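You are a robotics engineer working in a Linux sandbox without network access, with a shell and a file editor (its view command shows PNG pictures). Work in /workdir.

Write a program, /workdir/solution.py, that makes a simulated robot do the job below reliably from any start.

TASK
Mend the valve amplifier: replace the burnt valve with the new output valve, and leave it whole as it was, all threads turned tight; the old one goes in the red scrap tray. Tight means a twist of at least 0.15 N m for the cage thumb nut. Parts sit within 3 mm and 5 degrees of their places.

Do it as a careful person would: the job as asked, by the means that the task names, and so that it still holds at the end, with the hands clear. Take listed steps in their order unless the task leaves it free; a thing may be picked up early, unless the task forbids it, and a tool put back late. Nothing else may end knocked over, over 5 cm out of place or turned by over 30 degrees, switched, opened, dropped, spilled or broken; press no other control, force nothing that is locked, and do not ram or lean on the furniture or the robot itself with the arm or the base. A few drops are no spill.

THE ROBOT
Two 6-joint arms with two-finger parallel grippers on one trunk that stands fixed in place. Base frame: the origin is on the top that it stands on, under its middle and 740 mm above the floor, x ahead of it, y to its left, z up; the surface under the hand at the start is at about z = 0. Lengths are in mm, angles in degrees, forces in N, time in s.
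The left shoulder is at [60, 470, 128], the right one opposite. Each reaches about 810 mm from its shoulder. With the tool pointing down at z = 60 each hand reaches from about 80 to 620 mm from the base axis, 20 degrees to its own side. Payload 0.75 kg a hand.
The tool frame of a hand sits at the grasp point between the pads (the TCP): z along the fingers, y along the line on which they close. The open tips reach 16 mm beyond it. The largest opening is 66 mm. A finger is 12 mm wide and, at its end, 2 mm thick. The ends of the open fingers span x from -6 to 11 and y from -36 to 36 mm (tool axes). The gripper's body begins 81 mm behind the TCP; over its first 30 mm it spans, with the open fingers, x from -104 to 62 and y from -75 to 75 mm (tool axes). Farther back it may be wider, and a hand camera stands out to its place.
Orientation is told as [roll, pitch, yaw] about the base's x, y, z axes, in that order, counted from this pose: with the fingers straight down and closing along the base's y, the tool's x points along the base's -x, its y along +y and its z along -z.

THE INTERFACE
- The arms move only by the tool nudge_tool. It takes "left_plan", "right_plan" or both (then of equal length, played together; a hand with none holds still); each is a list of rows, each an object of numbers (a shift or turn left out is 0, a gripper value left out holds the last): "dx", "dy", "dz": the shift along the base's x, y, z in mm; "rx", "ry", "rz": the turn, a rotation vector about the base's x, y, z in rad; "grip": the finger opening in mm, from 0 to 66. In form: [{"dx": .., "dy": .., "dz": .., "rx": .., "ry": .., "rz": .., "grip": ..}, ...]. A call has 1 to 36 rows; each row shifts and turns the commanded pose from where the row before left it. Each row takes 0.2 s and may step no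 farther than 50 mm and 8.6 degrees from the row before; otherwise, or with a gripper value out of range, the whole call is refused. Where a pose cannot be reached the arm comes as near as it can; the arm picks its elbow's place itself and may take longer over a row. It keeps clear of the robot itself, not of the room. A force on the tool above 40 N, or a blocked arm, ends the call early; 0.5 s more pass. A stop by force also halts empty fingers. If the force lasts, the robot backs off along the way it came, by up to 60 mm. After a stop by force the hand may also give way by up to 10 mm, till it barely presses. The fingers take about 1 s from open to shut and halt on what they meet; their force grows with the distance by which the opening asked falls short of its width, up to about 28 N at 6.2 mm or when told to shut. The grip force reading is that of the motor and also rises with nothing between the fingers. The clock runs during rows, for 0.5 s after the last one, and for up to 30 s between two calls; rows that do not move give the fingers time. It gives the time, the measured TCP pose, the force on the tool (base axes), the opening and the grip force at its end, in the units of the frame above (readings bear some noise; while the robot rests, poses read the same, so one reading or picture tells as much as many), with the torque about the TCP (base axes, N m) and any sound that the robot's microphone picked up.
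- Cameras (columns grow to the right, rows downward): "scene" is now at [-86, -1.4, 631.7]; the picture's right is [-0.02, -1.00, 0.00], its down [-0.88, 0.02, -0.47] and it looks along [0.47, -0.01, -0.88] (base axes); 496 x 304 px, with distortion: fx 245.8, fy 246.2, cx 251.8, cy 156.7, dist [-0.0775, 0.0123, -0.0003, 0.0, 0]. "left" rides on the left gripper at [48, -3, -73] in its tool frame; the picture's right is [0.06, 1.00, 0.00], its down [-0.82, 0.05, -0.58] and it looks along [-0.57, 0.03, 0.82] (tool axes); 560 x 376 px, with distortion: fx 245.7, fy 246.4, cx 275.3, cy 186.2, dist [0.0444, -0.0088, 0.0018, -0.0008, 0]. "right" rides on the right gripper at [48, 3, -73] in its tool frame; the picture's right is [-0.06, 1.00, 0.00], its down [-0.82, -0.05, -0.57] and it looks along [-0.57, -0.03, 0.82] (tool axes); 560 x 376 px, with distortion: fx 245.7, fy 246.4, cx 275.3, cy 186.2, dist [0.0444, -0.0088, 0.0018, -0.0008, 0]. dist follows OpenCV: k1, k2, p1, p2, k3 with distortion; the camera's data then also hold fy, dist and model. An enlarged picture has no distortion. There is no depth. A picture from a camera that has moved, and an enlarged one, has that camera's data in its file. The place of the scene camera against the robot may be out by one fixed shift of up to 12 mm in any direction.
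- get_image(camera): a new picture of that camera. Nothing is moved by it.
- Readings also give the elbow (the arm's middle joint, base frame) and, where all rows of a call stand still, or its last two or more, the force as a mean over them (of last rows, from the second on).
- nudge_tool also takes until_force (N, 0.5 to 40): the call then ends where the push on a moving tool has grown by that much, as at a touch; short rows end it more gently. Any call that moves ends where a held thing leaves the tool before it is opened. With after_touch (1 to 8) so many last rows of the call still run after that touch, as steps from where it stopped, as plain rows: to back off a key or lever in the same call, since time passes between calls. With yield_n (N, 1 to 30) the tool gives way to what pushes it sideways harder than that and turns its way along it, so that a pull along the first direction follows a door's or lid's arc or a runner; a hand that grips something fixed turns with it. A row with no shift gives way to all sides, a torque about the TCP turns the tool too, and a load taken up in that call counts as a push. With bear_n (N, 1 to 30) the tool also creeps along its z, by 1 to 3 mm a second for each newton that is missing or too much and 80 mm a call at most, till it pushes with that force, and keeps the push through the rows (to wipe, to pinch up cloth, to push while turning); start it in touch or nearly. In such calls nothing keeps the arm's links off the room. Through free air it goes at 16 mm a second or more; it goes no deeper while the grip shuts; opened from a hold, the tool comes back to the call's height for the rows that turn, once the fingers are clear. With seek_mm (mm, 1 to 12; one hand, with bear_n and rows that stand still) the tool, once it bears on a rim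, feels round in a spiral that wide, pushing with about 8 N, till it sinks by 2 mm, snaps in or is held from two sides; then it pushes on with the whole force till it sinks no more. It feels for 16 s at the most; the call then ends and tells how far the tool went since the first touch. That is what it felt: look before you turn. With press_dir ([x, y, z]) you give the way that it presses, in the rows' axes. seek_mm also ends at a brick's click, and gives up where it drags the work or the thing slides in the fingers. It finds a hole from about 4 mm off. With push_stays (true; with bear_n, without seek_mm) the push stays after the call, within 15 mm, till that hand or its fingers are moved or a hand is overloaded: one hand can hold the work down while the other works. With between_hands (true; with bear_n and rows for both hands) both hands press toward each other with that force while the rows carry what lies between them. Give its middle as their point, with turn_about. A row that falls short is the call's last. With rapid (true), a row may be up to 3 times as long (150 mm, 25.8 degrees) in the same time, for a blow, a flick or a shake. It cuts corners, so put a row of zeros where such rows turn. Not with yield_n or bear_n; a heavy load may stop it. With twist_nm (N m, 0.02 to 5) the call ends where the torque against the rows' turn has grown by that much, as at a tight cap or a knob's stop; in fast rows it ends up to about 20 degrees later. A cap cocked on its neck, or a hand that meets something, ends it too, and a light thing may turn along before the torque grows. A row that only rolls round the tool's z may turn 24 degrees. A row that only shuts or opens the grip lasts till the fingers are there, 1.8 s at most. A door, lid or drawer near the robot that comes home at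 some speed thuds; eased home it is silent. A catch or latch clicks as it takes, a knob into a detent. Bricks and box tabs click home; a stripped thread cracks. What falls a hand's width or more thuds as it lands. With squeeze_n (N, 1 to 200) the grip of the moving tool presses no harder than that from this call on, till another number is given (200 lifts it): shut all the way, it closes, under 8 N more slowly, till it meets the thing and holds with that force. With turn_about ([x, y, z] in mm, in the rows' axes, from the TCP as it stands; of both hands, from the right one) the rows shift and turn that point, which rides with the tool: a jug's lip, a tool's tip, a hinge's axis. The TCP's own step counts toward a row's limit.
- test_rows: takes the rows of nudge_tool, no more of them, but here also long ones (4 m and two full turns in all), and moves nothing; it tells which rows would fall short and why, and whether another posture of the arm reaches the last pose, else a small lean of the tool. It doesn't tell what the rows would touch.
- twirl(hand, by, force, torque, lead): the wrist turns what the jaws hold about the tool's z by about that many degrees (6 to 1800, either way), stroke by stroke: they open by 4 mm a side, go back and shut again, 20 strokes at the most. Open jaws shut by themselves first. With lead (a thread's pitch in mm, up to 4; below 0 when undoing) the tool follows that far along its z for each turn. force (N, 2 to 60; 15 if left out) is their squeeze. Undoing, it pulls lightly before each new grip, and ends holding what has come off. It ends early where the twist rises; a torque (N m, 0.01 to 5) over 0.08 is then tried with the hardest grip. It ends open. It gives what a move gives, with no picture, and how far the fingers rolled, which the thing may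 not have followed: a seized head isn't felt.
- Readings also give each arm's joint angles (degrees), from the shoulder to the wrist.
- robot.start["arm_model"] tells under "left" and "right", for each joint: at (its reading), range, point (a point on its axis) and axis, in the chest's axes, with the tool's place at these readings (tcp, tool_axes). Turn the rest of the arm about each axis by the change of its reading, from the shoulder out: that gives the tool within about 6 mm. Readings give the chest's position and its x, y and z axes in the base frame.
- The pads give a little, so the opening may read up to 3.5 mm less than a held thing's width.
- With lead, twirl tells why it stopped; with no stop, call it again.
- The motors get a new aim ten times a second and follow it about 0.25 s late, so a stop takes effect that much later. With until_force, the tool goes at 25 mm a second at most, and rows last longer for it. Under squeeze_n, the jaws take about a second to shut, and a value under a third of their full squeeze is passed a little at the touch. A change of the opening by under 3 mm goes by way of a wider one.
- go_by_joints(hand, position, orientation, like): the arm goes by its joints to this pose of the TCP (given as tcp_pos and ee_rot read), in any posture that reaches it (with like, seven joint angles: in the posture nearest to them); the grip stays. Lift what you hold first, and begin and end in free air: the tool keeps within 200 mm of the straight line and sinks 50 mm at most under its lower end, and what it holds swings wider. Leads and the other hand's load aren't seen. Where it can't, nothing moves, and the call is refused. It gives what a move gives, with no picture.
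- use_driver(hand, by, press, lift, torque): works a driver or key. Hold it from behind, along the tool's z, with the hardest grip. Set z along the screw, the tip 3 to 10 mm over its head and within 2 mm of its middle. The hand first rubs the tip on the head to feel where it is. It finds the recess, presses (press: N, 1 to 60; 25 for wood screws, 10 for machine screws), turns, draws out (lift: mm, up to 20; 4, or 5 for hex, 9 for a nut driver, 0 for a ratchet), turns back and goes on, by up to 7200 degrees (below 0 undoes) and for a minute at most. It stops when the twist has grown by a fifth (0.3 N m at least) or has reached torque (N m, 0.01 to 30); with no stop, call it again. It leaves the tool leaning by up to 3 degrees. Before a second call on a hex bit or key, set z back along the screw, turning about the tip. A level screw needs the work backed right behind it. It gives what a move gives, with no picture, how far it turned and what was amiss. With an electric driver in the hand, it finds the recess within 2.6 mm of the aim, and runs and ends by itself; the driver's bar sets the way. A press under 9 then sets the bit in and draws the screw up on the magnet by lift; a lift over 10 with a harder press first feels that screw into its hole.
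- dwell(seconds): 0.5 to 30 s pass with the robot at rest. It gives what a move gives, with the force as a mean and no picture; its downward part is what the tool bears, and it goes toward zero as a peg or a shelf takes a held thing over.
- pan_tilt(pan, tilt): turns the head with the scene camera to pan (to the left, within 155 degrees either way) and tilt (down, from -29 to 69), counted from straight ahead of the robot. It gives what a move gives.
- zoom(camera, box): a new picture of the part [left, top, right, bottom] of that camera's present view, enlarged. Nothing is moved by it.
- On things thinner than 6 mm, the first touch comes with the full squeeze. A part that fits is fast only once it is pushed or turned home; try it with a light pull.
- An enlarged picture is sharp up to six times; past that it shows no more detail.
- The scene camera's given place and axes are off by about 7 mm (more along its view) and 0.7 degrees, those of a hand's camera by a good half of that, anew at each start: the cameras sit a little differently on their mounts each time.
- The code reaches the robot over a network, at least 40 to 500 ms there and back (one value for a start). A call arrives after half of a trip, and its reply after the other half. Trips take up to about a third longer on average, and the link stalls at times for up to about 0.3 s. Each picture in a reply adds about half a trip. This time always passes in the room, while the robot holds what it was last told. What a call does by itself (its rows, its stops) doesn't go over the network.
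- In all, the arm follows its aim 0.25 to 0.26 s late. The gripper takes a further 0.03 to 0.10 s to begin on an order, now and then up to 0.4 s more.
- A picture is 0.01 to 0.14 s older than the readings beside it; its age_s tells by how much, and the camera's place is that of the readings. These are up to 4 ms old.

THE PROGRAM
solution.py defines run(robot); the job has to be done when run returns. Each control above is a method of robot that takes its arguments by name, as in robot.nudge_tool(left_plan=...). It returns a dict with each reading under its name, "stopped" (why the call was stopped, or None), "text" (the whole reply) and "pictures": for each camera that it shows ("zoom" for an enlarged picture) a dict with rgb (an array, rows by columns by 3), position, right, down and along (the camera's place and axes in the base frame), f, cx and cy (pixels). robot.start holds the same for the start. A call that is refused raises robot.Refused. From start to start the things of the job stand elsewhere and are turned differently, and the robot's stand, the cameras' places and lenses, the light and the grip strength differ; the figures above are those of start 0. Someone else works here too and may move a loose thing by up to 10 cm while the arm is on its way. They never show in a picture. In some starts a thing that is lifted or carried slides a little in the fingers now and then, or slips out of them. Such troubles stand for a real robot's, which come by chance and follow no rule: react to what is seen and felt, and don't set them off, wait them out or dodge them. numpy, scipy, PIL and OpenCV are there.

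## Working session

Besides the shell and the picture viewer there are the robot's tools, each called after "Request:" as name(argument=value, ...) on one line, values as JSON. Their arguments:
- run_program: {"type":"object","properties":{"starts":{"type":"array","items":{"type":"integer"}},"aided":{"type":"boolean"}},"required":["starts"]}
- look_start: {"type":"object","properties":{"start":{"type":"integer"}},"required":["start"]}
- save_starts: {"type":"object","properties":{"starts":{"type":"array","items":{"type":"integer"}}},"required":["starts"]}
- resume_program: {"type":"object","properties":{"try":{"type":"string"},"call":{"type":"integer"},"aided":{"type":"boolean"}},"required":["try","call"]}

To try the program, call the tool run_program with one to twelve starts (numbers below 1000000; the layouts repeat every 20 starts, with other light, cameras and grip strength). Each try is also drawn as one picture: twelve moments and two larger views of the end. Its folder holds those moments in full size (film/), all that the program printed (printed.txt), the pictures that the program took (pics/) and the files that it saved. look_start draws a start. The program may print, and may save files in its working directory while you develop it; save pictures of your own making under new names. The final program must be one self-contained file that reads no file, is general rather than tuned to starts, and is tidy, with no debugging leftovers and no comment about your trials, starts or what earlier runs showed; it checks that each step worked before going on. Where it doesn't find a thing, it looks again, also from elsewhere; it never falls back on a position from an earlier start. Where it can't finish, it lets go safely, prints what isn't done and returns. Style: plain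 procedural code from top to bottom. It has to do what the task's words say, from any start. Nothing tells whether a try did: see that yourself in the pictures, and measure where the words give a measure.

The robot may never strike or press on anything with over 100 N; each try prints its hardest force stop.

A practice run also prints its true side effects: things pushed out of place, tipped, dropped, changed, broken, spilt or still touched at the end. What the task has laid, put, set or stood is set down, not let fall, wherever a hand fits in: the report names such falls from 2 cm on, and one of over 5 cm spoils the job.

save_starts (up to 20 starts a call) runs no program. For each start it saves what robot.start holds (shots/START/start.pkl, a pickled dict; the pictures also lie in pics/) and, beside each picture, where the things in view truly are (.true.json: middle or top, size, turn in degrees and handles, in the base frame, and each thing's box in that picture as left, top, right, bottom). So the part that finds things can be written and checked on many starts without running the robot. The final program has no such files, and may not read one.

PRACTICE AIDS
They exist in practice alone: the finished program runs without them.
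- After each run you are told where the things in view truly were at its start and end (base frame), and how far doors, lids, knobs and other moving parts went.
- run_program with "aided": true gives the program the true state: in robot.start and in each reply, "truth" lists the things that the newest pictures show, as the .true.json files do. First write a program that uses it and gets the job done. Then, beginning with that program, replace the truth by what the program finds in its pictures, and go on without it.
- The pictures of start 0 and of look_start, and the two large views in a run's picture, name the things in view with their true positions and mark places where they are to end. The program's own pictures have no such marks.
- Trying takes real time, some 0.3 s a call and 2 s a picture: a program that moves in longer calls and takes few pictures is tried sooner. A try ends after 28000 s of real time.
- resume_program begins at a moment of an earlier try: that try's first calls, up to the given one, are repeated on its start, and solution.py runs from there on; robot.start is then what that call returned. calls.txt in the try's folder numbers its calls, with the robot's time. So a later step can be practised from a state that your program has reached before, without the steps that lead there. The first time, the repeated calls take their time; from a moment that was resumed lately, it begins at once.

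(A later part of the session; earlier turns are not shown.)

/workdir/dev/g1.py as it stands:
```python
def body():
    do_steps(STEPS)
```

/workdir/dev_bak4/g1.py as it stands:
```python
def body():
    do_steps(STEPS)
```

View /tmp/m.png

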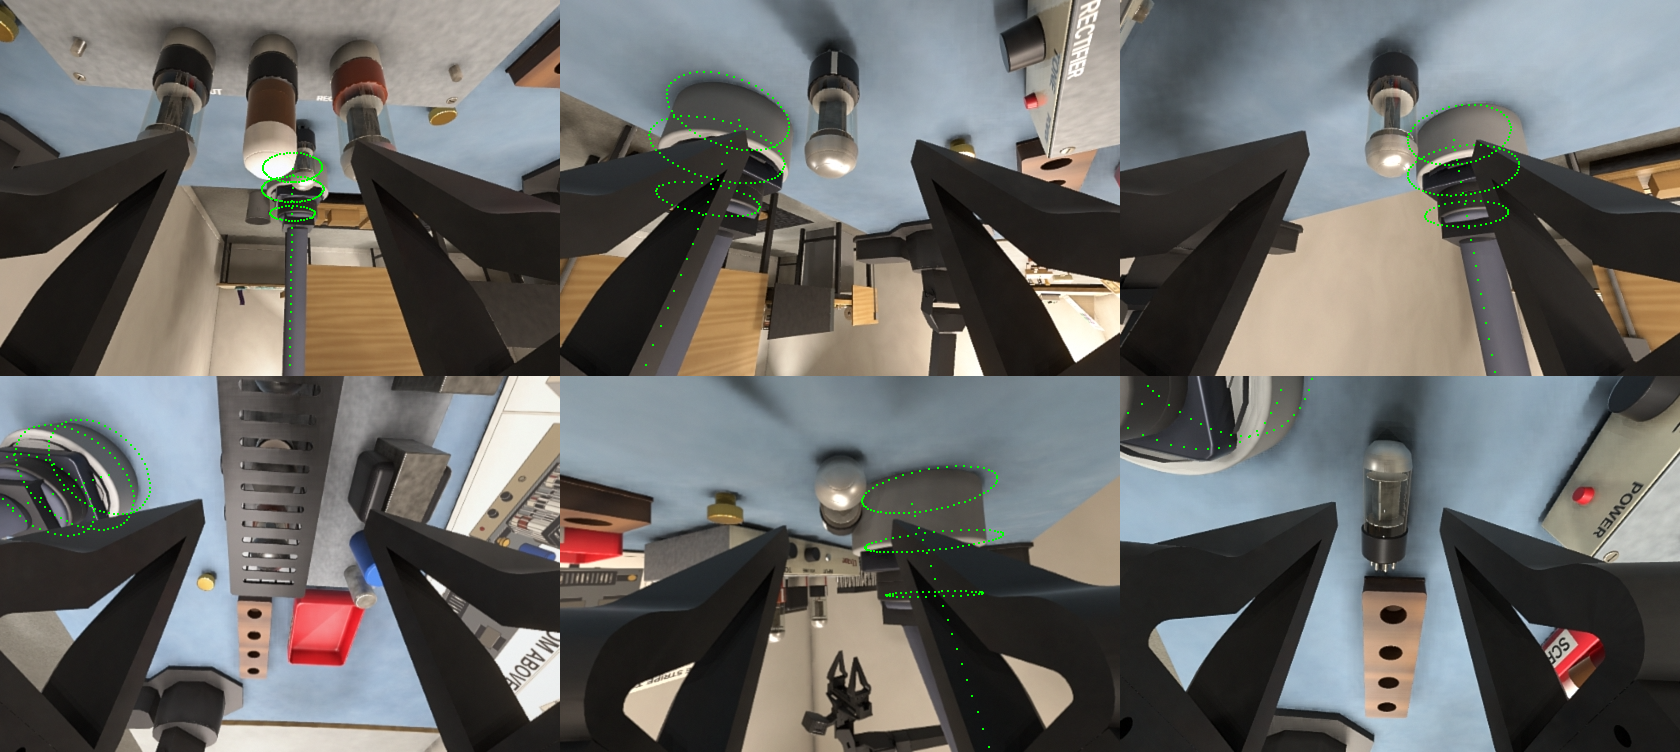

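```bash
cd /workdir; wc -l dev/p*.py dev/dbg.py dev/g1.py; cat dev/p1*.py
```

```text
  407 dev/p1_base.py
  174 dev/p2_arm.py
  242 dev/p3_move.py
  239 dev/p4_see.py
  621 dev/p5_job.py
   68 dev/dbg.py
    2 dev/g1.py
 1753 total
import itertools

import cv2
import numpy as np
from scipy.sparse.csgraph import dijkstra
from scipy.spatial.transform import Rotation as Rot

S = {}                                   # everything that is learnt during one run
SIDE = {'left': 1, 'right': -1}
OTHER = {'left': 'right', 'right': 'left'}
DEG = np.pi / 180
UP = np.array([0., 0., 1.])
FINGERS_DOWN = np.diag([-1., 1., -1.])
JOINTS = [0, 1, 3, 4, 5, 6]


class Missed(Exception):
    """A step did not work out."""


# ---------------------------------------------------------------- frames

def frame(p=(0, 0, 0), R=np.eye(3)):
    T = np.eye(4)
    T[:3, :3], T[:3, 3] = R, p
    return T


def turn(v):
    return Rot.from_rotvec(np.array(v, float)).as_matrix()


def inv(T):
    return frame(-T[:3, :3].T @ T[:3, 3], T[:3, :3].T)


def put(T, P):
    return np.asarray(P, float) @ T[:3, :3].T + T[:3, 3]


def shifted(T, x, pivot=None):
    """T shifted by x[:3] and turned by the rotation vector x[3:] about the pivot."""
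    pivot = T[:3, 3] if pivot is None else pivot
    R = turn(x[3:])
    return frame(pivot + R @ (T[:3, 3] - pivot) + x[:3], R @ T[:3, :3])


def between(A, B):
    """The shift and the turn that take A to B."""
    return np.r_[B[:3, 3] - A[:3, 3], Rot.from_matrix(B[:3, :3] @ A[:3, :3].T).as_rotvec()]


def raised(T, dz):
    return frame(T[:3, 3] + dz * UP, T[:3, :3])


def upright(p, yaw):
    """Tool pose with the fingers straight down."""
    return frame(p, turn(UP * yaw * DEG) @ FINGERS_DOWN)


def wrap(angle):
    return (angle + 180) % 360 - 180


def yaw_of(T):
    """Turn of a thing, or of a tool that points down, about the vertical."""
    return np.degrees(np.arctan2(-T[0, 1], T[1, 1]))


def spread(mm, degrees):
    return np.diag(np.r_[np.ones(3) * mm, np.ones(3) * np.multiply(degrees, DEG)] ** 2)


def lattice(*axes):
    return np.stack(np.meshgrid(*[np.atleast_1d(a) for a in axes], indexing='ij'), -1).reshape(-1, len(axes)) * 1.


def span(half, step):
    return np.arange(-half, half + step / 2, step)


# ---------------------------------------------------------------- pictures

def make_view(picture):
    R = Rot.from_matrix(np.array([picture['right'], picture['down'], picture['along']], float).T).as_matrix()
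    rgb = np.ascontiguousarray(picture['rgb'])
    return dict(T=frame(picture['position'], R), f=np.array([picture['f'], picture.get('fy', picture['f'])]),
                c=np.array([picture['cx'], picture['cy']]), dist=np.array(picture.get('dist', np.zeros(5)), float),
                rgb=rgb, im=16 * np.sqrt(cv2.GaussianBlur(rgb.astype(np.float32), (0, 0), 0.6) + 4),
                hidden=np.zeros(rgb.shape[:2], bool))


def project(view, P):
    q = (np.asarray(P, float) - view['T'][:3, 3]) @ view['T'][:3, :3]
    depth = np.maximum(q[..., 2], 0.45 * np.hypot(q[..., 0], q[..., 1]) + 1e-6)
    x, y = q[..., 0] / depth, q[..., 1] / depth
    k1, k2, p1, p2, k3 = view['dist']
    r = x * x + y * y
    g = 1 + r * (k1 + r * (k2 + r * k3))
    return np.stack([x * g + 2 * p1 * x * y + p2 * (r + 2 * x * x),
                     y * g + p1 * (r + 2 * y * y) + 2 * p2 * x * y], -1) * view['f'] + view['c']


def rays(view, uv):
    K = np.array([[view['f'][0], 0, view['c'][0]], [0, view['f'][1], view['c'][1]], [0, 0, 1]])
    n = cv2.undistortPoints(np.asarray(uv, float).reshape(-1, 1, 2), K, view['dist']).reshape(-1, 2)
    return np.c_[n, np.ones(len(n))] @ view['T'][:3, :3].T


def at_height(view, uv, z):
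    eye, d = view['T'][:3, 3], rays(view, uv)
    return eye + d * ((z - eye[2]) / d[:, 2])[:, None]


def sample(image, uv):
    uv = np.asarray(uv, np.float32)
    flat = uv.reshape(-1, uv.shape[-2], 2)
    out = cv2.remap(image, flat[..., 0], flat[..., 1], cv2.INTER_LINEAR, borderMode=cv2.BORDER_REPLICATE)
    return out.reshape(uv.shape[:-1] + image.shape[2:])


def in_sight(view, uv, margin=3):
    h, w = view['hidden'].shape
    u, v = uv[..., 0], uv[..., 1]
    inside = (u > margin) & (u < w - 1 - margin) & (v > margin) & (v < h - 1 - margin)
    return inside & ~view['hidden'][np.clip(v, 0, h - 1).astype(int), np.clip(u, 0, w - 1).astype(int)]


def hide(view, P, margin=4):
    """Leaves out of the view what lies behind the hull of the points P."""
    mask = np.zeros(view['hidden'].shape, np.uint8)
    cv2.fillConvexPoly(mask, cv2.convexHull(np.round(project(view, P)).astype(np.int32)), 1)
    view['hidden'] = view['hidden'] | (cv2.dilate(mask, np.ones((2 * margin + 1,) * 2)) > 0)


# ---------------------------------------------------------------- shapes: rows of edge points and their directions

def line(a, b, n):
    a, b = np.array(a, float), np.array(b, float)
    t = (np.arange(n) + 0.5) / n
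    return np.c_[a + t[:, None] * (b - a), np.tile((b - a) / np.linalg.norm(b - a), (n, 1))]


def ring(centre, r, n, start=0., sweep=360.):
    a = (start + sweep * (np.arange(n) + 0.5) / n) * DEG
    return np.c_[centre[0] + r * np.cos(a), centre[1] + r * np.sin(a), np.full(n, float(centre[2])),
                 -np.sin(a), np.cos(a), np.zeros(n)]


def oblong(x0, x1, y0, y1, z, nx, ny, cut=2):
    return ([line((x, y0 + cut, z), (x, y1 - cut, z), ny) for x in (x0, x1)]
            + [line((x0 + cut, y, z), (x1 - cut, y, z), nx) for y in (y0, y1)])


def corners(box):
    return np.array([[x, y, z] for x in box[0:2] for y in box[2:4] for z in box[4:6]], float)


def unblocked(E, eye, boxes):
    """The edge points that no box (x0, x1, y0, y1, z0, z1) hides from the eye."""
    boxes = np.array(boxes, float)[:, None]
    d = eye - E[:, :3]
    d = np.where(np.abs(d) < 1e-6, 1e-6, d)
    a, b = (boxes[..., 0::2] + 1.2 - E[:, :3]) / d, (boxes[..., 1::2] - 1.2 - E[:, :3]) / d
    near, far = np.minimum(a, b).max(-1), np.maximum(a, b).min(-1)
    return E[~((near < far) & (far > 0) & (near < 1)).any(0)]


STUD_Y, VALVE_Y, DECK = 122., 54., 56.
TRANSFORMERS = ((84.45, 114.5, 46.3, 130., DECK, 123.), (84.35, 114.3, -51., 14.8, DECK, 111.))
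AMP_BOXES = ((-36, 132, -150, 150, 3, 55), (70, 129, 56, 119, DECK, 114), (72, 125, -43, 6, DECK, 104),
             (88, 112, -97, -73, DECK, 110), (92, 108, -135, -119, DECK, 101)) + TRANSFORMERS
SEATS = {'cage': frame((0, 0, DECK)), 'burnt valve': frame((0, 0, 57)), 'new valve': frame((0, 0, 57)),
         'left nut': frame((0, STUD_Y, 58)), 'right nut': frame((0, -STUD_Y, 58))}


def mounted(name):
    return np.array_equal(S['at'].get(name), SEATS.get(name, 0))


def cage_edges():
    E = oblong(-27.1, 27.1, -80.1, 80.1, 96, 12, 36, 5) + oblong(-27.1, 27.1, -80.1, 80.1, 81.1, 8, 24, 5)
    for s in (1, -1):
        E += [line((x, s * 84, 0.6), (x, s * 131, 0.6), 12) for x in (-13.25, 13.25)]
        E.append(line((-9, s * 136.3, 0.6), (9, s * 136.3, 0.6), 6))
    return np.vstack(E)


def amp_shape(eye):
    """The amplifier, with the parts that are on it now; the origin is on the table under the middle socket."""
    E = oblong(-35.8, 132.5, -150, 150, 55.2, 40, 70) + oblong(-35.8, 132.5, -150, 150, 3.4, 20, 35)
    E += [ring((x, y, DECK), 3.45, 12) for x in (-27.45, 124.15) for y in (-141.25, 141.25)]
    for x0, x1, y0, y1, _, top in TRANSFORMERS:
        E += oblong(x0, x1, y0, y1, top, 7, 18)
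        E += [line((x, y, 60), (x, y, top - 2), 10) for x in (x0, x1) for y in (y0, y1)]
    E += [ring((100.3, -84.3, 111.8), 14.6, 24), ring((100.6, -127.3, 102.4), 10.3, 16)]
    boxes = list(AMP_BOXES)
    if mounted('cage'):
        E.append(cage_edges() + [0, 0, DECK, 0, 0, 0])
        boxes.append((-27, 27, -80, 80, DECK, 152))
    else:
        middle = [0] * (mounted('burnt valve') or mounted('new valve'))
        boxes += [(-15, 15, y - 15, y + 15, DECK, 143) for y in [-VALVE_Y, VALVE_Y] + middle]
    for hand, s in SIDE.items():
        if mounted(hand + ' nut'):
            E.append(ring((0, s * STUD_Y, 76.3), 11.9, 32))
            boxes.append((-11, 11, s * STUD_Y - 11, s * STUD_Y + 11, 66, 76))
    return unblocked(np.vstack(E), eye, boxes)


def cage_shape(eye):
    """The cage with the slots in its top; a slot's near edge is the cleaner one."""
    E = [line((-15, y + side, 96), (15, y + side, 96), 6 if side * (eye[1] - y) > 0 else 2)
         for y in span(66, 11) for side in (-2, 2)]
    return unblocked(np.vstack(E + [cage_edges()]), eye, [(-27, 27, -80, 80, 0, 96)])


def tray_shape(eye):
    E = oblong(-49.7, 49.7, -74.7, 74.7, 34, 24, 36, 12) + oblong(-50, 50, -75, 75, 0, 16, 24, 12)
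    return unblocked(np.vstack(E), eye, [(-50, 50, -75, 75, 0, 34)])


def outline(eye, solid):
    """The outline of a convex body that is round about its z, given by its profile (r, z) from the bottom up."""
    far, side, path = np.hypot(eye[0], eye[1]), np.arctan2(eye[1], eye[0]), []
    for (r0, z0), (r1, z1) in zip([(0, solid[0][1])] + solid, solid + [(0, solid[-1][1])]):
        facing = np.arccos(np.clip((r0 * (z1 - z0) + (r1 - r0) * (eye[2] - z0)) / ((z1 - z0) * far + 1e-9), -1, 1))
        path += [(facing, r0, z0), (facing, r1, z1)]
    path = np.array(path)
    way = np.r_[0, np.cumsum(np.hypot(np.diff(path[:, 0]) * path[1:, 1], np.hypot(*np.diff(path[:, 1:], axis=0).T)))]
    a, r, z = (np.interp(np.arange(1, way[-1], 2)[:, None] + [0, .01], way, column) for column in path.T)
    P = np.vstack([np.dstack([r * np.cos(side + s * a), r * np.sin(side + s * a), z])[np.sin(a[:, 0]) > 1e-6]
                   for s in (1, -1)])
    return np.c_[P[:, 0], 100 * (P[:, 1] - P[:, 0])]


def round_shape(eye, solids, rings):
    """Edges of a thing that is round about its z: the outlines of its solid parts, and rings (r, z) that show on it."""
    E = np.vstack([outline(eye, solid) for solid in solids])
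    E = np.vstack([E[~np.isin(E[:, 2], [z for _, z in rings])]] + [ring((0, 0, z), r, 40) for r, z in rings])
    way = (eye - E[:, :3]) / np.linalg.norm(eye - E[:, :3], axis=1)[:, None]
    P = E[:, None, :3] + way[:, None] * np.geomspace(1, 90, 40)[:, None]
    inside = [np.hypot(P[..., 0], P[..., 1]) < np.interp(P[..., 2], *np.array(solid).T[::-1], 0, 0) - 0.4
              for solid in solids]
    return E[~np.any(inside, (0, 2))]


def nut_shape(eye):
    return round_shape(eye, [[(7, 0), (7, 10)], [(11.9, 10.5), (11.9, 18.3)]], [(7, 0), (11.9, 10.5), (11.9, 18.3)])


VALVE_BASE, VALVE_TOP = [(15.9, 14), (15.9, 33)], [(14.75, 74), (13.2, 81), (8.05, 85.7)]


def valve_shape(eye):
    """The origin is at the tip of the spigot, and the white stripe faces -x. Two discs show through the glass."""
    return round_shape(eye, [VALVE_BASE, [(12.6, 68), (14.75, 72.9)] + VALVE_TOP],
                       [(15.9, 33), (14.4, 33.7), (12.6, 39.65), (12.6, 68), (14.75, 72.9), (8.05, 85.7)])


def burnt_shape(eye):
    """The glass of the burnt valve is brown, under a long white top."""
    return round_shape(eye, [VALVE_BASE, [(14.4, 33.7), (14.4, 63.75)], [(14.75, 63.75)] + VALVE_TOP],
                       [(14.4, 33.7), (14.75, 63.75)])


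def finger_shape(gap):
    E = []
    for s in (1, -1):
        E += [line((7.7, s * (gap / 2 + .1), 16), (0.1, s * gap / 2, 15.45), 10),
              line((-0.88, s * (gap / 2 - .05), 15.4), (-22.93, s * (gap / 2 + 6.08), -45), 40)[1:],
              line((8.63, s * (gap / 2 + 1.93), 16), (15.96, s * (gap / 2 + 17.22), -20), 30)[1:]]
    return np.vstack(E)


FINGER_HULL = np.array([[9, 0, 16], [-1, 0, 16], [9, 2, 16], [-28, 7.6, -60], [16, 17.2, -20], [22, 45, -45],
                        [0, 45, -62], [0, 7.6, -62]])


def hoops(*sizes):
    return np.vstack([ring((0, 0, z), r, 8, 22.5)[:, :3] for r, z in sizes])


# For each kind of thing: its edges, points on its outside, the boxes that it fills and their rounding, the tilts at
# which it can rest, the height at which it is gripped, where that point then lies in the tool's frame, how far the
# fingers go down round it, the opening before and after, its weight, the points that have to meet their places, and
# how far one picture can be trusted on its height and tilt.
KINDS = {
    'nut': dict(shape=nut_shape, hull=hoops((7, 0), (12, 10), (12, 19)), boxes=[(-4, 4, -4, 4, 6, 12)], rounding=8,
                tilts=(0, 64, 90, 180), grip=14.5, pad=(1.5, 0, 9), depth=20, wide=36, width=22.4, weight=0.4,
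                tips=[(0, 0, 0), (0, 0, 10)], trust=0.05),
    'valve': dict(shape=valve_shape, hull=hoops((4, 0), (16, 14), (16, 34), (15, 55), (15, 76), (8, 86)),
                  boxes=[(0, 0, 0, 0, 16, 72)], rounding=16,
                  tilts=(0, 92), grip=66, pad=(1.5, 0, 8), depth=36, wide=42, width=27.6, weight=0.4,
                  tips=[(0, 0, 0), (0, 0, 20)], trust=1),
    'cage': dict(shape=cage_shape, hull=np.vstack([lattice((-27, 27), span(80, 32), (0, 48, 96)),
                                                   lattice((-13, 13), (-136, -110, 110, 136), 0)]),
                 boxes=[(-27, 27, -80, 80, 0, 96), (-13, 13, -136, 136, 0, 2)], rounding=0,
                 tilts=(0,), grip=88.5, pad=(0, 0, 5), depth=27, wide=66, width=53.4, weight=2,
                 tips=[(0, STUD_Y, 0), (0, -STUD_Y, 0)], trust=1),
    'tray': dict(shape=tray_shape, hull=corners((-50, 50, -75, 75, 0, 34)), rounding=0, tilts=(0,), trust=1,
                 boxes=[(-50, 50, -75, 75, 0, 4), (-50, -45, -75, 75, 0, 34), (45, 50, -75, 75, 0, 34),
                        (-50, 50, -75, -70, 0, 34), (-50, 50, 70, 75, 0, 34)])}
KINDS['burnt valve'] = dict(KINDS['valve'], shape=burnt_shape)


def kind(name):
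    return KINDS.get(name) or KINDS[name.split()[-1]]


def is_round(name):
    return name.endswith(('nut', 'valve'))


def middle_of(name):
    return kind(name)['hull'][:, 2].max() / 2 * UP


# ---------------------------------------------------------------- fitting shapes to pictures

def picture_edges(view, T, E):
    uv = project(view, put(T, E[:, :3]))
    t = project(view, put(T, E[:, :3] + 0.5 * E[:, 3:])) - uv
    return uv, t / (np.linalg.norm(t, axis=1)[:, None] + 1e-9)


def nearest_edges(view, T, shape, reach):
    """For each edge point of the shape: the edge next to it in the picture, its normal, and a weight."""
    E = shape(put(inv(T), view['T'][:3, 3]))
    uv, t = picture_edges(view, T, E)
    ok = in_sight(view, uv)
    E, uv, t = E[ok], uv[ok], t[ok]
    n = np.c_[-t[:, 1], t[:, 0]]
    if not len(E):
        return E[:, :3], uv, n, np.zeros(0)
    s = np.arange(-reach - 1.5, reach + 1.51, 0.5)
    profile = sum(sample(view['im'], (uv + k * t)[:, None] + s[None, :, None] * n[:, None]) for k in (-1, 0, 1)) / 3
    g, s = np.linalg.norm(profile[:, 4:] - profile[:, :-4], axis=2) / 2, s[2:-2]
    peak = (g[:, 1:-1] >= g[:, :-2]) & (g[:, 1:-1] > g[:, 2:])
    merit = peak * np.sqrt(g[:, 1:-1]) * np.exp(-0.5 * (s[1:-1] / (0.7 * reach)) ** 2)
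    i, k = merit.argmax(1) + 1, np.arange(len(E))
    before, best, after = g[k, i - 1], g[k, i], g[k, i + 1]
    offset = np.clip(s[i] + 0.25 * (before - after) / np.minimum(before - 2 * best + after, -1e-6), -reach, reach)
    return E[:, :3], uv + offset[:, None] * n, n, np.clip((best - 2) / 8, 0, 1) * (merit.max(1) > 0)


def fit(views, shape, T0, cov, pivot=None, reaches=(8, 5, 3, 2, 2), x=np.zeros(6)):
    """Pose of a shape from its edges in the views, with T0 and cov as what was known before.
    Gives the pose, its step x from T0, the share of edges that match, and the information of the pictures."""
    L = np.linalg.cholesky(cov + spread(1e-4, 1e-4))
    z = np.linalg.solve(L, x)
    for reach in reaches:
        found = [(view,) + nearest_edges(view, shifted(T0, L @ z, pivot), shape, reach) for view in views]
        weight = np.concatenate([f[4] for f in found])
        if len(weight) < 12:
            return dict(T=T0, x=np.zeros(6), score=0., count=0, info=np.zeros((6, 6)))

        def misses(step):
            T = shifted(T0, step, pivot)
            return np.concatenate([((project(v, put(T, P)) - uv) * n).sum(1) for v, P, uv, n, _ in found])

        for _ in range(3):
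            r = misses(L @ z)
            J = np.stack([(misses(L @ z + e * h) - r) / h for e, h in zip(np.eye(6), [.01] * 3 + [1e-4] * 3)], 1)
            W = weight / (1 + (r / (0.25 * reach)) ** 2) ** 2 / 2
            info = J.T @ (J * W[:, None])
            z = z - np.linalg.solve(L.T @ info @ L + np.eye(6), L.T @ J.T @ (W * r) + z)
    match = weight * np.exp(-misses(L @ z) ** 2)
    return dict(T=shifted(T0, L @ z, pivot), x=L @ z, score=match.mean(), count=len(weight), info=info)


def edge_maps(view):
    """For twelve directions: how much of an edge of that direction lies near each pixel."""
    im = cv2.GaussianBlur(view['im'], (0, 0), 0.8)
    gx, gy = cv2.Sobel(im, -1, 1, 0) / 8, cv2.Sobel(im, -1, 0, 1) / 8
    maps = []
    for a in np.arange(12) * np.pi / 12:
        along = np.linalg.norm(gx * np.cos(a) + gy * np.sin(a), axis=2)
        across = np.linalg.norm(gy * np.cos(a) - gx * np.sin(a), axis=2)
        m = np.clip((across - 2 * along - 1) / 5, 0, 1).astype(np.float32)
        m[view['hidden']] = 0.1
        m = cv2.GaussianBlur(cv2.dilate(m, np.ones((3, 3))), (0, 0), 1.5)
        maps.append(m - 0.5 * cv2.GaussianBlur(m, (0, 0), 12))
    return np.pad(np.array(maps), ((0, 0), (1, 1), (1, 1)))


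def best_steps(view, shape, T0, steps, pivot, apart, n, maps=None):
    """The n steps from T0, a way apart, at which the shape lies best on the picture's edges, each with its merit."""
    maps = edge_maps(view) if maps is None else maps
    E = shape(put(inv(T0), view['T'][:3, 3]))
    E = E[::len(E) // 200 + 1]
    P, D = put(T0, E[:, :3]) - pivot, E[:, 3:] @ T0[:3, :3].T
    merit = []
    for part in np.array_split(steps, len(steps) // 1500 + 1):
        R = Rot.from_rotvec(part[:, 3:]).as_matrix().transpose(0, 2, 1)
        Q = P @ R + pivot + part[:, None, :3]
        uv = project(view, Q)
        t = project(view, Q + 0.5 * D @ R) - uv
        way = np.round(np.arctan2(t[..., 1], t[..., 0]) * 12 / np.pi).astype(int) % 12
        merit.append(maps[way, np.clip(uv[..., 1] + 1.5, 0, maps.shape[1] - 1).astype(int),
                          np.clip(uv[..., 0] + 1.5, 0, maps.shape[2] - 1).astype(int)].sum(1) / np.sqrt(len(E) + 1))
    merit, best = np.concatenate(merit), []
    for _ in range(n):
        best.append((merit.max(), steps[merit.argmax()]))
        merit[np.linalg.norm((steps - best[-1][1]) / apart, axis=1) < 1] = -np.inf
    return best
```

```bash
cd /workdir; cat dev/p2*.py
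```

```text
# ---------------------------------------------------------------- the arms, and where their hands truly are

# The errors of an arm: joint offsets, the shift and turn of its foot and of its tool, and what is left locally.
ERROR_SIZES = np.r_[np.array([1.5, 1.5, 1.5, 3.5, 3, 3]) * DEG, [10] * 3, [1 * DEG] * 3, [1] * 3, [.3 * DEG] * 3,
                    [1] * 3, [.25 * DEG] * 3]
POSE_WEIGHTS = np.array([1, 1, 1, 150, 150, 150])


def chain(hand, q):
    """For rows of joint angles (rad): the axes and points of the six joints, and the tool's pose as it is read."""
    arm, q = S[hand]['model'], np.atleast_2d(q)
    T, axes, points = np.tile(np.eye(4), (len(q), 1, 1)), [], []
    for axis, point, angle in zip(arm['axis'], arm['point'], (q - arm['at']).T):
        axes.append(T[:, :3, :3] @ axis)
        points.append(T[:, :3, :3] @ point + T[:, :3, 3])
        K, joint = np.cross(np.eye(3), axis), np.tile(np.eye(4), (len(q), 1, 1))
        joint[:, :3, :3] += np.sin(angle)[:, None, None] * K + (1 - np.cos(angle))[:, None, None] * (K @ K)
        joint[:, :3, 3] = point - joint[:, :3, :3] @ point
        T = T @ joint
    return np.stack(axes, 1), np.stack(points, 1), T @ arm['tool']


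def reading(hand, q):
    return chain(hand, q)[2][0]


def true_chain(hand, q):
    """The same as chain, with the arm's errors as they are known, in the amplifier's frame."""
    errors = S[hand]['errors']
    axes, points, T = chain(hand, q + errors[:6])
    foot = shifted(np.eye(4), errors[6:12], S[hand]['model']['point'][0])
    T = foot @ T @ frame(errors[12:15], turn(errors[15:18]))
    T[:, :3, 3] += errors[18:21]
    T[:, :3, :3] = turn(errors[21:24]) @ T[:, :3, :3]
    foot = inv(S['amp']) @ foot
    return axes @ foot[:3, :3].T, put(foot, points), inv(S['amp']) @ T


def tool(hand):
    """The best guess at the true pose of the tool, in the amplifier's frame."""
    return true_chain(hand, S[hand]['q'])[2][0]


def solve(hand, T, q, model=true_chain):
    """The joint angles near q at which the tool is at T, or None."""
    for _ in range(40):
        axes, points, now = (part[0] for part in model(hand, q))
        miss = between(now, T) * POSE_WEIGHTS
        if np.linalg.norm(miss) < 0.02:
            return q
        J = np.vstack([np.cross(axes, now[:3, 3] - points).T, axes.T]) * POSE_WEIGHTS[:, None]
        q = q + np.linalg.solve(J.T @ J + 20 * np.eye(6), J.T @ miss) / max(1, np.linalg.norm(miss) / 80)
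    return None


def note_reading(hand, T):
    rough = np.array(S['now'][hand + '_joint angles'])[JOINTS] * DEG
    q = solve(hand, T, rough, chain)
    S[hand]['q'] = rough if q is None or np.abs(q - rough).max() > 0.1 else q


def call(name, **arguments):
    reply = getattr(S['robot'], name)(**arguments)
    S['heard'] += [row for row in reply['text'].splitlines() if row.startswith('heard')]
    if 'left_tcp_pos' in reply:
        before, S['now'] = S.get('now'), reply
        for hand in SIDE:
            if not before or any(before[hand + key] != reply[hand + key] for key in ('_tcp_pos', '_ee_rot')):
                R = Rot.from_euler('xyz', reply[hand + '_ee_rot'], degrees=True).as_matrix() @ FINGERS_DOWN
                note_reading(hand, frame(reply[hand + '_tcp_pos'] + S[hand]['bias'], R))
    return reply


def gap(hand):
    return S['now'][hand + '_finger_gap']


def nominal_mount(hand):
    s = SIDE[hand]
    axes = [[0.0599 * s, 0.9982, 0], [-0.8168, 0.049 * s, -0.575], [-0.574, 0.0344 * s, 0.8182]]
    return frame((47.7, -2.9 * s, -73.9), Rot.from_matrix(np.array(axes).T).as_matrix())


def look(hand):
    """A picture of a hand's camera, placed in the tool's frame."""
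    H = S[hand]
    view = make_view(call('get_image', camera=hand)['pictures'][hand])
    read = view['T'] @ inv(nominal_mount(hand))
    note_reading(hand, read)
    H['bias'] = H['bias'] + 0.4 * np.clip(read[:3, 3] - S['now'][hand + '_tcp_pos'] - H['bias'], -1, 1)
    view['T'] = H['mount']
    for s in (1, -1):
        hide(view, (FINGER_HULL + [0, gap(hand) / 2, 0]) * [1, s, 1])
    other = inv(tool(hand)) @ tool(OTHER[hand])
    if np.linalg.norm(other[:3, 3]) < 350:
        for box in BODY_BOXES + ((-20, 20, -45, 45, -81, 16),):
            hide(view, put(other, corners(box)))
    return view


def placed(view, T):
    return dict(view, T=T @ view['T'])


def calibrate_camera(hand):
    """Finds the camera's place on the hand from the outline of the open fingers. Tells whether it matched."""
    view, E, mount = look(hand), finger_shape(gap(hand)), nominal_mount(hand)
    view.update(T=mount, hidden=np.zeros_like(view['hidden']))
    steps = lattice(span(10, .5), span(10, .5), span(12, 1.5), 0, 0, 0)
    best = max((fit([view], lambda eye: E, np.eye(4), spread(4, .3), mount[:3, 3], (4, 3, 2, 2), x) for _, x in
                best_steps(view, lambda eye: E, np.eye(4), steps, mount[:3, 3], (2, 2, 4, 1, 1, 1), 6)),
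               key=lambda f: f['score'])
    S[hand]['mount'] = inv(best['T']) @ mount
    dbg('mount', hand, best['score'], best['x'][:3], best['x'][3:] / DEG)
    return best['score'] > 0.75


def error_effects(hand):
    """How each error of the arm shifts and turns its tool, in the amplifier's frame."""
    axes, points, T = (part[0] for part in true_chain(hand, S[hand]['q']))
    tcp, base = T[:3, 3], np.kron(np.eye(2), S['amp'][:3, :3].T)
    lever = np.block([[np.eye(3), np.cross(np.eye(3), tcp - points[0]).T], [np.zeros((3, 3)), np.eye(3)]])
    return np.hstack([np.vstack([np.cross(axes, tcp - points).T, axes.T]), lever @ base,
                      np.kron(np.eye(2), T[:3, :3]), base])


def take_bearing(hand, view, wide=False):
    """Learns the arm's errors from the amplifier's edges in a picture of its camera. Tells whether they matched."""
    H, view = S[hand], dict(view)
    if H['held']:
        hide(view, put(H['hold'], kind(H['held'])['hull']), 8)
    way = between(H['last_bearing'], reading(hand, H['q']))
    keep = np.exp(-0.002 - np.linalg.norm(way[:3]) / 150 - np.linalg.norm(way[3:]) / 2)
    fade = np.r_[np.ones(18), np.full(6, keep)]
    H['errors'], H['last_bearing'] = H['errors'] * fade, reading(hand, H['q'])
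    H['cov'] = H['cov'] * np.outer(fade, fade) + np.diag((1 - fade ** 2) * ERROR_SIZES ** 2)
    J = error_effects(hand)
    T, cov = tool(hand), J @ H['cov'] @ J.T
    views, tcp, eye = [placed(view, T)], T[:3, 3], put(T, H['mount'][:3, 3])
    if wide:
        turns, maps, starts = lattice(0, 0, 0, *[span(9, 1) * DEG] * 3), edge_maps(view), []
        for offset in ((0, 0, 0), (9, 9, 0), (9, -9, 0), (-9, 9, 0), (-9, -9, 0)):
            steps = best_steps(views[0], amp_shape, frame(offset), turns, eye, .045, 2, maps)
            starts += [between(frame(tcp), shifted(frame(tcp + offset), x, eye)) for _, x in steps]
        best = max((fit(views, amp_shape, np.eye(4), cov, tcp, x=x) for x in starts), key=lambda f: f['score'])
    else:
        best = max((fit(views, amp_shape, np.eye(4), cov, tcp, reaches) for reaches in ((3, 2, 2), (8, 5, 3, 2, 2))),
                   key=lambda f: f['score'])
    good = best['score'] > 0.5 and best['count'] > 40
    if good:
        gain = H['cov'] @ J.T @ np.linalg.inv(cov)
        for _ in range(2):
            H['errors'] = H['errors'] + gain @ between(tool(hand), inv(best['T']) @ T)
        H['cov'] = H['cov'] - gain @ (cov - np.linalg.inv(np.linalg.inv(cov) + best['info'])) @ gain.T
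    dbg_fit('bearing ' + hand, views, amp_shape, best)
    return good


def begin(robot):
    S.clear()
    S.update(robot=robot, amp=np.eye(4), scene_fix=np.eye(4), clutter=None, lost=set(), heard=[],
             at={name: T for name, T in SEATS.items() if name != 'new valve'})
    chest = np.array(robot.start['chest position'])
    for hand in SIDE:
        told = robot.start['arm_model'][hand]
        end = frame(told['tcp'] + chest, Rot.from_matrix(np.array(told['tool_axes']).T).as_matrix())
        axis, point = np.array(told['axis'])[JOINTS], np.array(told['point'])[JOINTS] + chest
        axis[5], point[5] = end[:3, 2] * np.sign(end[:3, 2] @ axis[5]), put(end, (0, 0, -95))
        model = dict(axis=axis / np.linalg.norm(axis, axis=1)[:, None], point=point, tool=end,
                     at=np.array(told['at'])[JOINTS] * DEG, range=np.array(told['range'])[JOINTS] * DEG)
        S[hand] = dict(model=model, errors=np.zeros(24), cov=np.diag(ERROR_SIZES ** 2), mount=nominal_mount(hand),
                       bias=np.zeros(3), last_bearing=np.eye(4), sag=np.zeros(6), held=None, hold=None, aim=None,
                       nut_height=0., free_twists=[])
    call('dwell', seconds=0.5)
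```

```bash
cd /workdir; cat dev/p3*.py
```

```text
# ---------------------------------------------------------------- moving the soft arms

GIVE = 1 / np.array([43, 265, 227, 10, 37, 10.4])               # of each joint, in rad for a N m
FRICTION = np.array([.26, .45, .42, .1, .1, .3]) * DEG          # how far a joint trails its aim
ARM_WEIGHT = np.array([0, 9, 9, 0, 0, 0])                       # what the motors leave uncarried, in N at the tool
TOO_FINE = np.array([.02, .06, .08, .1, .1, .15]) * DEG         # turns that are not worth trying
ROLL = np.eye(6)[5]


def aims_for(hand, Q, way=0., push=0.):
    """What to command for the joints to stop at Q, having turned that way, while the tool pushes down."""
    axes, points, T = chain(hand, Q)
    lever = np.cross(axes, T[:, None, :3, 3] - points)[..., 2] / 1000
    load = kind(S[hand]['held'])['weight'] if S[hand]['held'] else 0
    return Q + S[hand]['sag'] + FRICTION * way + GIVE * lever * (ARM_WEIGHT + load - push)


def rows_of(hand, plan):
    """Rows for a plan, which is a list of (joint angles, opening or None), each with the aim that it leads to."""
    rows, last = [], S[hand]['aim']
    for aim, opening in plan:
        step = between(*chain(hand, [last, aim])[2])
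        most = 23.5 if np.array_equal(aim[:5], last[:5]) else 8.2
        n = int(1 + max(np.linalg.norm(step[:3]) / 47, np.linalg.norm(step[3:]) / DEG / most))
        aims = [last + (aim - last) * k / n for k in range(n)] + [aim]
        poses = chain(hand, aims)[2]
        for k in range(n):
            row = dict(zip(('dx', 'dy', 'dz', 'rx', 'ry', 'rz'), between(poses[k], poses[k + 1]).round(7).tolist()))
            rows.append((row if opening is None else dict(row, grip=float(opening)), aims[k + 1]))
        last = aim
    return rows


def play(plans, **options):
    """Plays the plans of one hand or of both, and checks that nothing was hit or lost."""
    rows = {hand: rows_of(hand, plan) for hand, plan in plans.items()}
    n = max(map(len, rows.values()))
    for k in range(0, n, 36):
        parts = {hand: (r + [({'dx': 0.}, r[-1][1])] * (n - len(r)))[k:k + 36] for hand, r in rows.items()}
        reply = call('nudge_tool', **{h + '_plan': [row for row, _ in part] for h, part in parts.items()}, **options)
        for hand, part in parts.items():
            S[hand]['aim'] = aims_for(hand, S[hand]['q'])[0] if reply['stopped'] else part[-1][1]
        for hand in plans:
            name = S[hand]['held']
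            if name and gap(hand) < 0.6 * kind(name)['width']:
                S['at'][name], S[hand]['held'] = tool(hand) @ S[hand]['hold'], None
                S['lost'].add(name)
                raise Missed(f'the {name} slipped out of the fingers')
        if reply['stopped']:
            raise Missed(reply['stopped'])
    return reply


def set_grip(hand, opening, **options):
    return play({hand: [(S[hand]['aim'], opening)]}, **options)


def relax(hand, push=0.):
    """Takes the aim back to where the arm is, so that it no longer presses on what it touches."""
    play({hand: [(aims_for(hand, S[hand]['q'], push=push)[0], None)]})


def follow(hand, Q, opening=None, push=None):
    """Goes through the joint angles Q, a row for each. Without a push the way is free, and the arm's sag is learnt."""
    H = S[hand]
    way = np.clip(np.diff(np.vstack([H['q'], Q]), axis=0) / TOO_FINE * 2, -1, 1) * (abs(Q - H['q']) > TOO_FINE).any(0)
    aims = aims_for(hand, Q, way, (push or 0) * np.linspace(0, 1, len(Q) + 1)[1:, None])
    play({hand: [(aim, opening) for aim in aims] + [(aims[-1], None)]})
    if push is None:
        gain = np.array([.35, .5, .3, .2, .15, .2]) * abs(way[-1])
        H['sag'] = np.clip(H['sag'] + gain * np.clip(Q[-1] - H['q'], -.5 * DEG, .5 * DEG), -DEG, DEG)


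def move(hand, T, pace=8., opening=None, push=None):
    """Moves the tool straight to T, by so many mm a row."""
    start, Q = tool(hand), [S[hand]['q']]
    step = between(start, T)
    n = int(1 + max(np.linalg.norm(step[:3]) / pace, np.linalg.norm(step[3:]) / DEG / 4))
    for k in range(1, n + 1):
        Q.append(solve(hand, shifted(start, step * k / n), Q[-1]))
        if Q[-1] is None:
            raise Missed(f'the {hand} hand cannot reach')
    follow(hand, np.array(Q[1:]), opening, push)


def stray(hand, T):
    """How far the fingertips, or the tips of what they hold, are from their places for T. Height counts little."""
    H = S[hand]
    P = put(H['hold'], kind(H['held'])['tips']) if H['held'] else [(0, 20, 10), (0, -20, 10)]
    return np.linalg.norm((put(tool(hand), P) - put(T, P)) * [1, 1, 0.2], axis=1).max()


def settle(hand, T, within=0.6, tries=6):
    """Brings the tool to T exactly."""
    for _ in range(tries):
        if stray(hand, T) < within:
            break
        move(hand, T)
    dbg('settled', hand, _, stray(hand, T), between(tool(hand), T) * [1, 1, 1, 57, 57, 57])


def touch_down(hand, T, heights):
    """Lowers the tool to these heights over T in turn, till it is held up. Tells how far above T it is."""
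    for height in heights:
        move(hand, raised(T, height), 2, push=0)
        if tool(hand)[2, 3] - T[2, 3] - height > 5:
            break
    dbg('touched', hand, height, between(tool(hand), T) * [1, 1, 1, 57, 57, 57], S['now'][hand + '_force'])
    return tool(hand)[2, 3] - T[2, 3]


# ---------------------------------------------------------------- keeping clear of things

BODY_BOXES = ((-30, 30, -75, 75, -111, -81), (-104, -30, -25, 25, -140, -81), (36, 62, -21, 21, -120, -60),
              (-32, 32, -32, 32, -230, -111))
BODY_POINTS = np.vstack([lattice(*[np.linspace(a, b, 2 + (b - a) // 32) for a, b in zip(box[0::2], box[1::2])])
                         for box in BODY_BOXES])
FINGER_POINTS = np.vstack([FINGER_HULL] + [line(FINGER_HULL[a], FINGER_HULL[b], 4)[:, :3]
                                           for a, b in ((1, 3), (0, 7), (2, 4), (2, 6), (4, 5), (1, 6))])


def obstacles(hand, ignore):
    """Rows of (pose, box, rounding). The room behind the amplifier, where its leaflet stands, is one of them."""
    amp, base, other = np.eye(4), inv(S['amp']), 'left' if hand == 'right' else 'right'
    found = [(amp, box, 0) for box in AMP_BOXES + ((-52, -36, -135, 10, 12, 42),)]
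    found += [(amp, (0, 0, y, y, DECK, 128), 16) for y in (-VALVE_Y, VALVE_Y)]
    found += [(amp, (0, 0, y, y, DECK, 63), 3) for y in (-STUD_Y, STUD_Y)]
    found += [(frame((150, 0, 0), turn((0, 15 * DEG, 0))), (0, 500, -360, 400, 0, 280), 0),
              (base, (0, 0, 0, 0, 0, 700), 22), (base, (-40, 40, -40, 40, 0, 14), 0)]
    found += [(base, (20, 60, y, y, -100, 60), 95) for y in (-470, 470)]
    found += [(tool(other), box, 0) for box in BODY_BOXES + ((-20, 20, -45, 45, -81, 16),)]
    for name, T in S['at'].items():
        if name not in ignore and name not in S['lost']:
            found += [(T, box, kind(name)['rounding']) for box in kind(name)['boxes']]
    return found


def room(P, blocks):
    """How far each of the points P is from the nearest obstacle, or from what else stands on the table."""
    nearest = np.maximum(clutter_distance(P), P[..., 2] - 25)
    for T, box, rounding in blocks:
        Q = put(inv(T), P)
        d = np.maximum(np.array(box[0::2]) - Q, Q - np.array(box[1::2]))
        nearest = np.minimum(nearest, np.linalg.norm(np.maximum(d, 0), axis=-1) + np.minimum(d.max(-1), 0) - rounding)
    return nearest


def clearance(hand, Q, opening, ignore=(), carried=np.zeros((0, 3)), floor=0.):
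    """For rows of joint angles: the least room round the gripper, the forearm and the carried points."""
    _, joints, T = true_chain(hand, Q)
    finger, blocks = FINGER_POINTS + [0, opening / 2, 0], obstacles(hand, ignore)
    P = np.vstack([finger, finger * [1, -1, 1], BODY_POINTS, carried]) @ T[:, :3, :3].transpose(0, 2, 1)
    forearm = joints[:, 4, None] + np.linspace(0, 1, 8)[:, None] * (joints[:, 2] - joints[:, 4])[:, None]
    P += T[:, None, :3, 3]
    return np.min([room(P, blocks).min(1), P[..., 2].min(1) - floor, room(forearm, blocks).min(1) - 40], 0)


def posture(hand, T):
    """Joint angles that bring the tool to T, with some range to spare; or None."""
    arm = S[hand]['model']
    out, was = put(S['amp'] @ T, (0, 0, -200)) - arm['point'][1], arm['tool'][:3, 3] - arm['point'][1]
    if not 230 < np.linalg.norm(out) < 615:
        return None
    q = arm['at'].copy()
    q[0] += arm['axis'][0, 2] * (np.arctan2(out[1], out[0]) - np.arctan2(was[1], was[0]))
    axes, _, now = (part[0] for part in true_chain(hand, q))
    q[5] += np.arctan2(axes[5] @ np.cross(now[:3, 1], T[:3, 1]), now[:3, 1] @ T[:3, 1])
    q = solve(hand, T, q)
    if q is None:
        return None
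    q[5] = wrap(q[5] / DEG) * DEG
    spare = np.array([5, 4, 14, 60, 3, 12]) * DEG
    return q if (q > arm['range'][:, 0] + spare).all() and (q < arm['range'][:, 1] - spare).all() and q[4] > .3 else None


def fits_at(hand, poses, opening, ignore=(), margin=4.):
    """Whether the hand reaches all these poses and has that much room there. Only the table may be nearer."""
    Q = []
    for T in poses:
        Q.append(posture(hand, T))
        if Q[-1] is None or abs(Q[-1][5] - Q[0][5]) > 2:
            return False
        if clearance(hand, Q[-1], opening, ignore, floor=1 - margin)[0] < margin:
            return False
    return True


def eased(hand, stops, pace):
    """Joint angles, row by row, that lead gently from stop to stop."""
    Q = []
    for a, b in zip(stops, stops[1:]):
        far = np.linalg.norm(between(*chain(hand, [a, b])[2])[:3])
        t = np.linspace(0, 1, int(2 + 1.5 * max(far / pace, np.abs(b - a).max() / DEG / 7)))[1:, None]
        Q.append(a + (b - a) * t * t * (3 - 2 * t))
    return np.vstack(Q)


def way_points(hand, goal, top):
    """Joint angles for places round the two ends of a way and round its middle, at the height top and above."""
    found, limits = [], S[hand]['model']['range']
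    for q, wide in ((S[hand]['q'], 70), (goal, 70), ((S[hand]['q'] + goal) / 2, 140)):
        T = true_chain(hand, q)[2][0]
        found += [solve(hand, frame(T[:3, 3] * [1, 1, 0] + shift, T[:3, :3]), q)
                  for shift in lattice(span(wide, 70), span(wide, 70), top + np.array([0, 35, 80, 140]))]
    return [q for q in found if q is not None and (q > limits[:, 0] + .05).all() and (q < limits[:, 1] - .05).all()]


def travel(hand, T, opening=None):
    """Goes to T by a short way that is clear."""
    H = S[hand]
    start, goal = tool(hand), posture(hand, T)
    if goal is None:
        raise Missed(f'the {hand} hand cannot reach')
    carried = put(H['hold'], kind(H['held'])['hull']) if H['held'] else np.zeros((0, 3))
    wide = max(gap(hand), opening or 0)
    ends = clearance(hand, [H['q'], goal], wide, carried=carried)

    def is_clear(Q):
        far = np.linalg.norm(true_chain(hand, Q)[2][:, None, :3, 3] - [start[:3, 3], T[:3, 3]], axis=2)
        return clearance(hand, Q, wide, carried=carried) > np.minimum((ends + 0.2 * far).min(1) - 2, 14)

    stops = np.array([H['q'], goal])
    if not is_clear(eased(hand, stops, 18)).all():
        more = np.array(way_points(hand, goal, max(start[2, 3], T[2, 3])) + [goal])
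        stops = np.vstack([stops, more[is_clear(more)]])
    places = np.c_[true_chain(hand, stops)[2][:, :3, 3], 60 * stops]
    cost, checked = 30 + np.linalg.norm(places[:, None] - places, axis=2), set()
    for _ in range(1500):
        onward, way = dijkstra(cost, indices=1, return_predecessors=True)[1], [0]
        if onward[0] < 0:
            break
        while way[-1] != 1:
            way.append(onward[way[-1]])
        for a, b in zip(way, way[1:]):
            if (a, b) not in checked and not is_clear(eased(hand, stops[[a, b]], 18)).all():
                cost[a, b] = cost[b, a] = np.inf
                break
            checked.add((a, b))
        else:
            dbg('travel', hand, _, places[way[1:], :3].round().tolist(), 'ends', ends)
            return follow(hand, eased(hand, stops[way], 20 if H['held'] else 32), opening)
    raise Missed(f'the {hand} hand finds no clear way')
```

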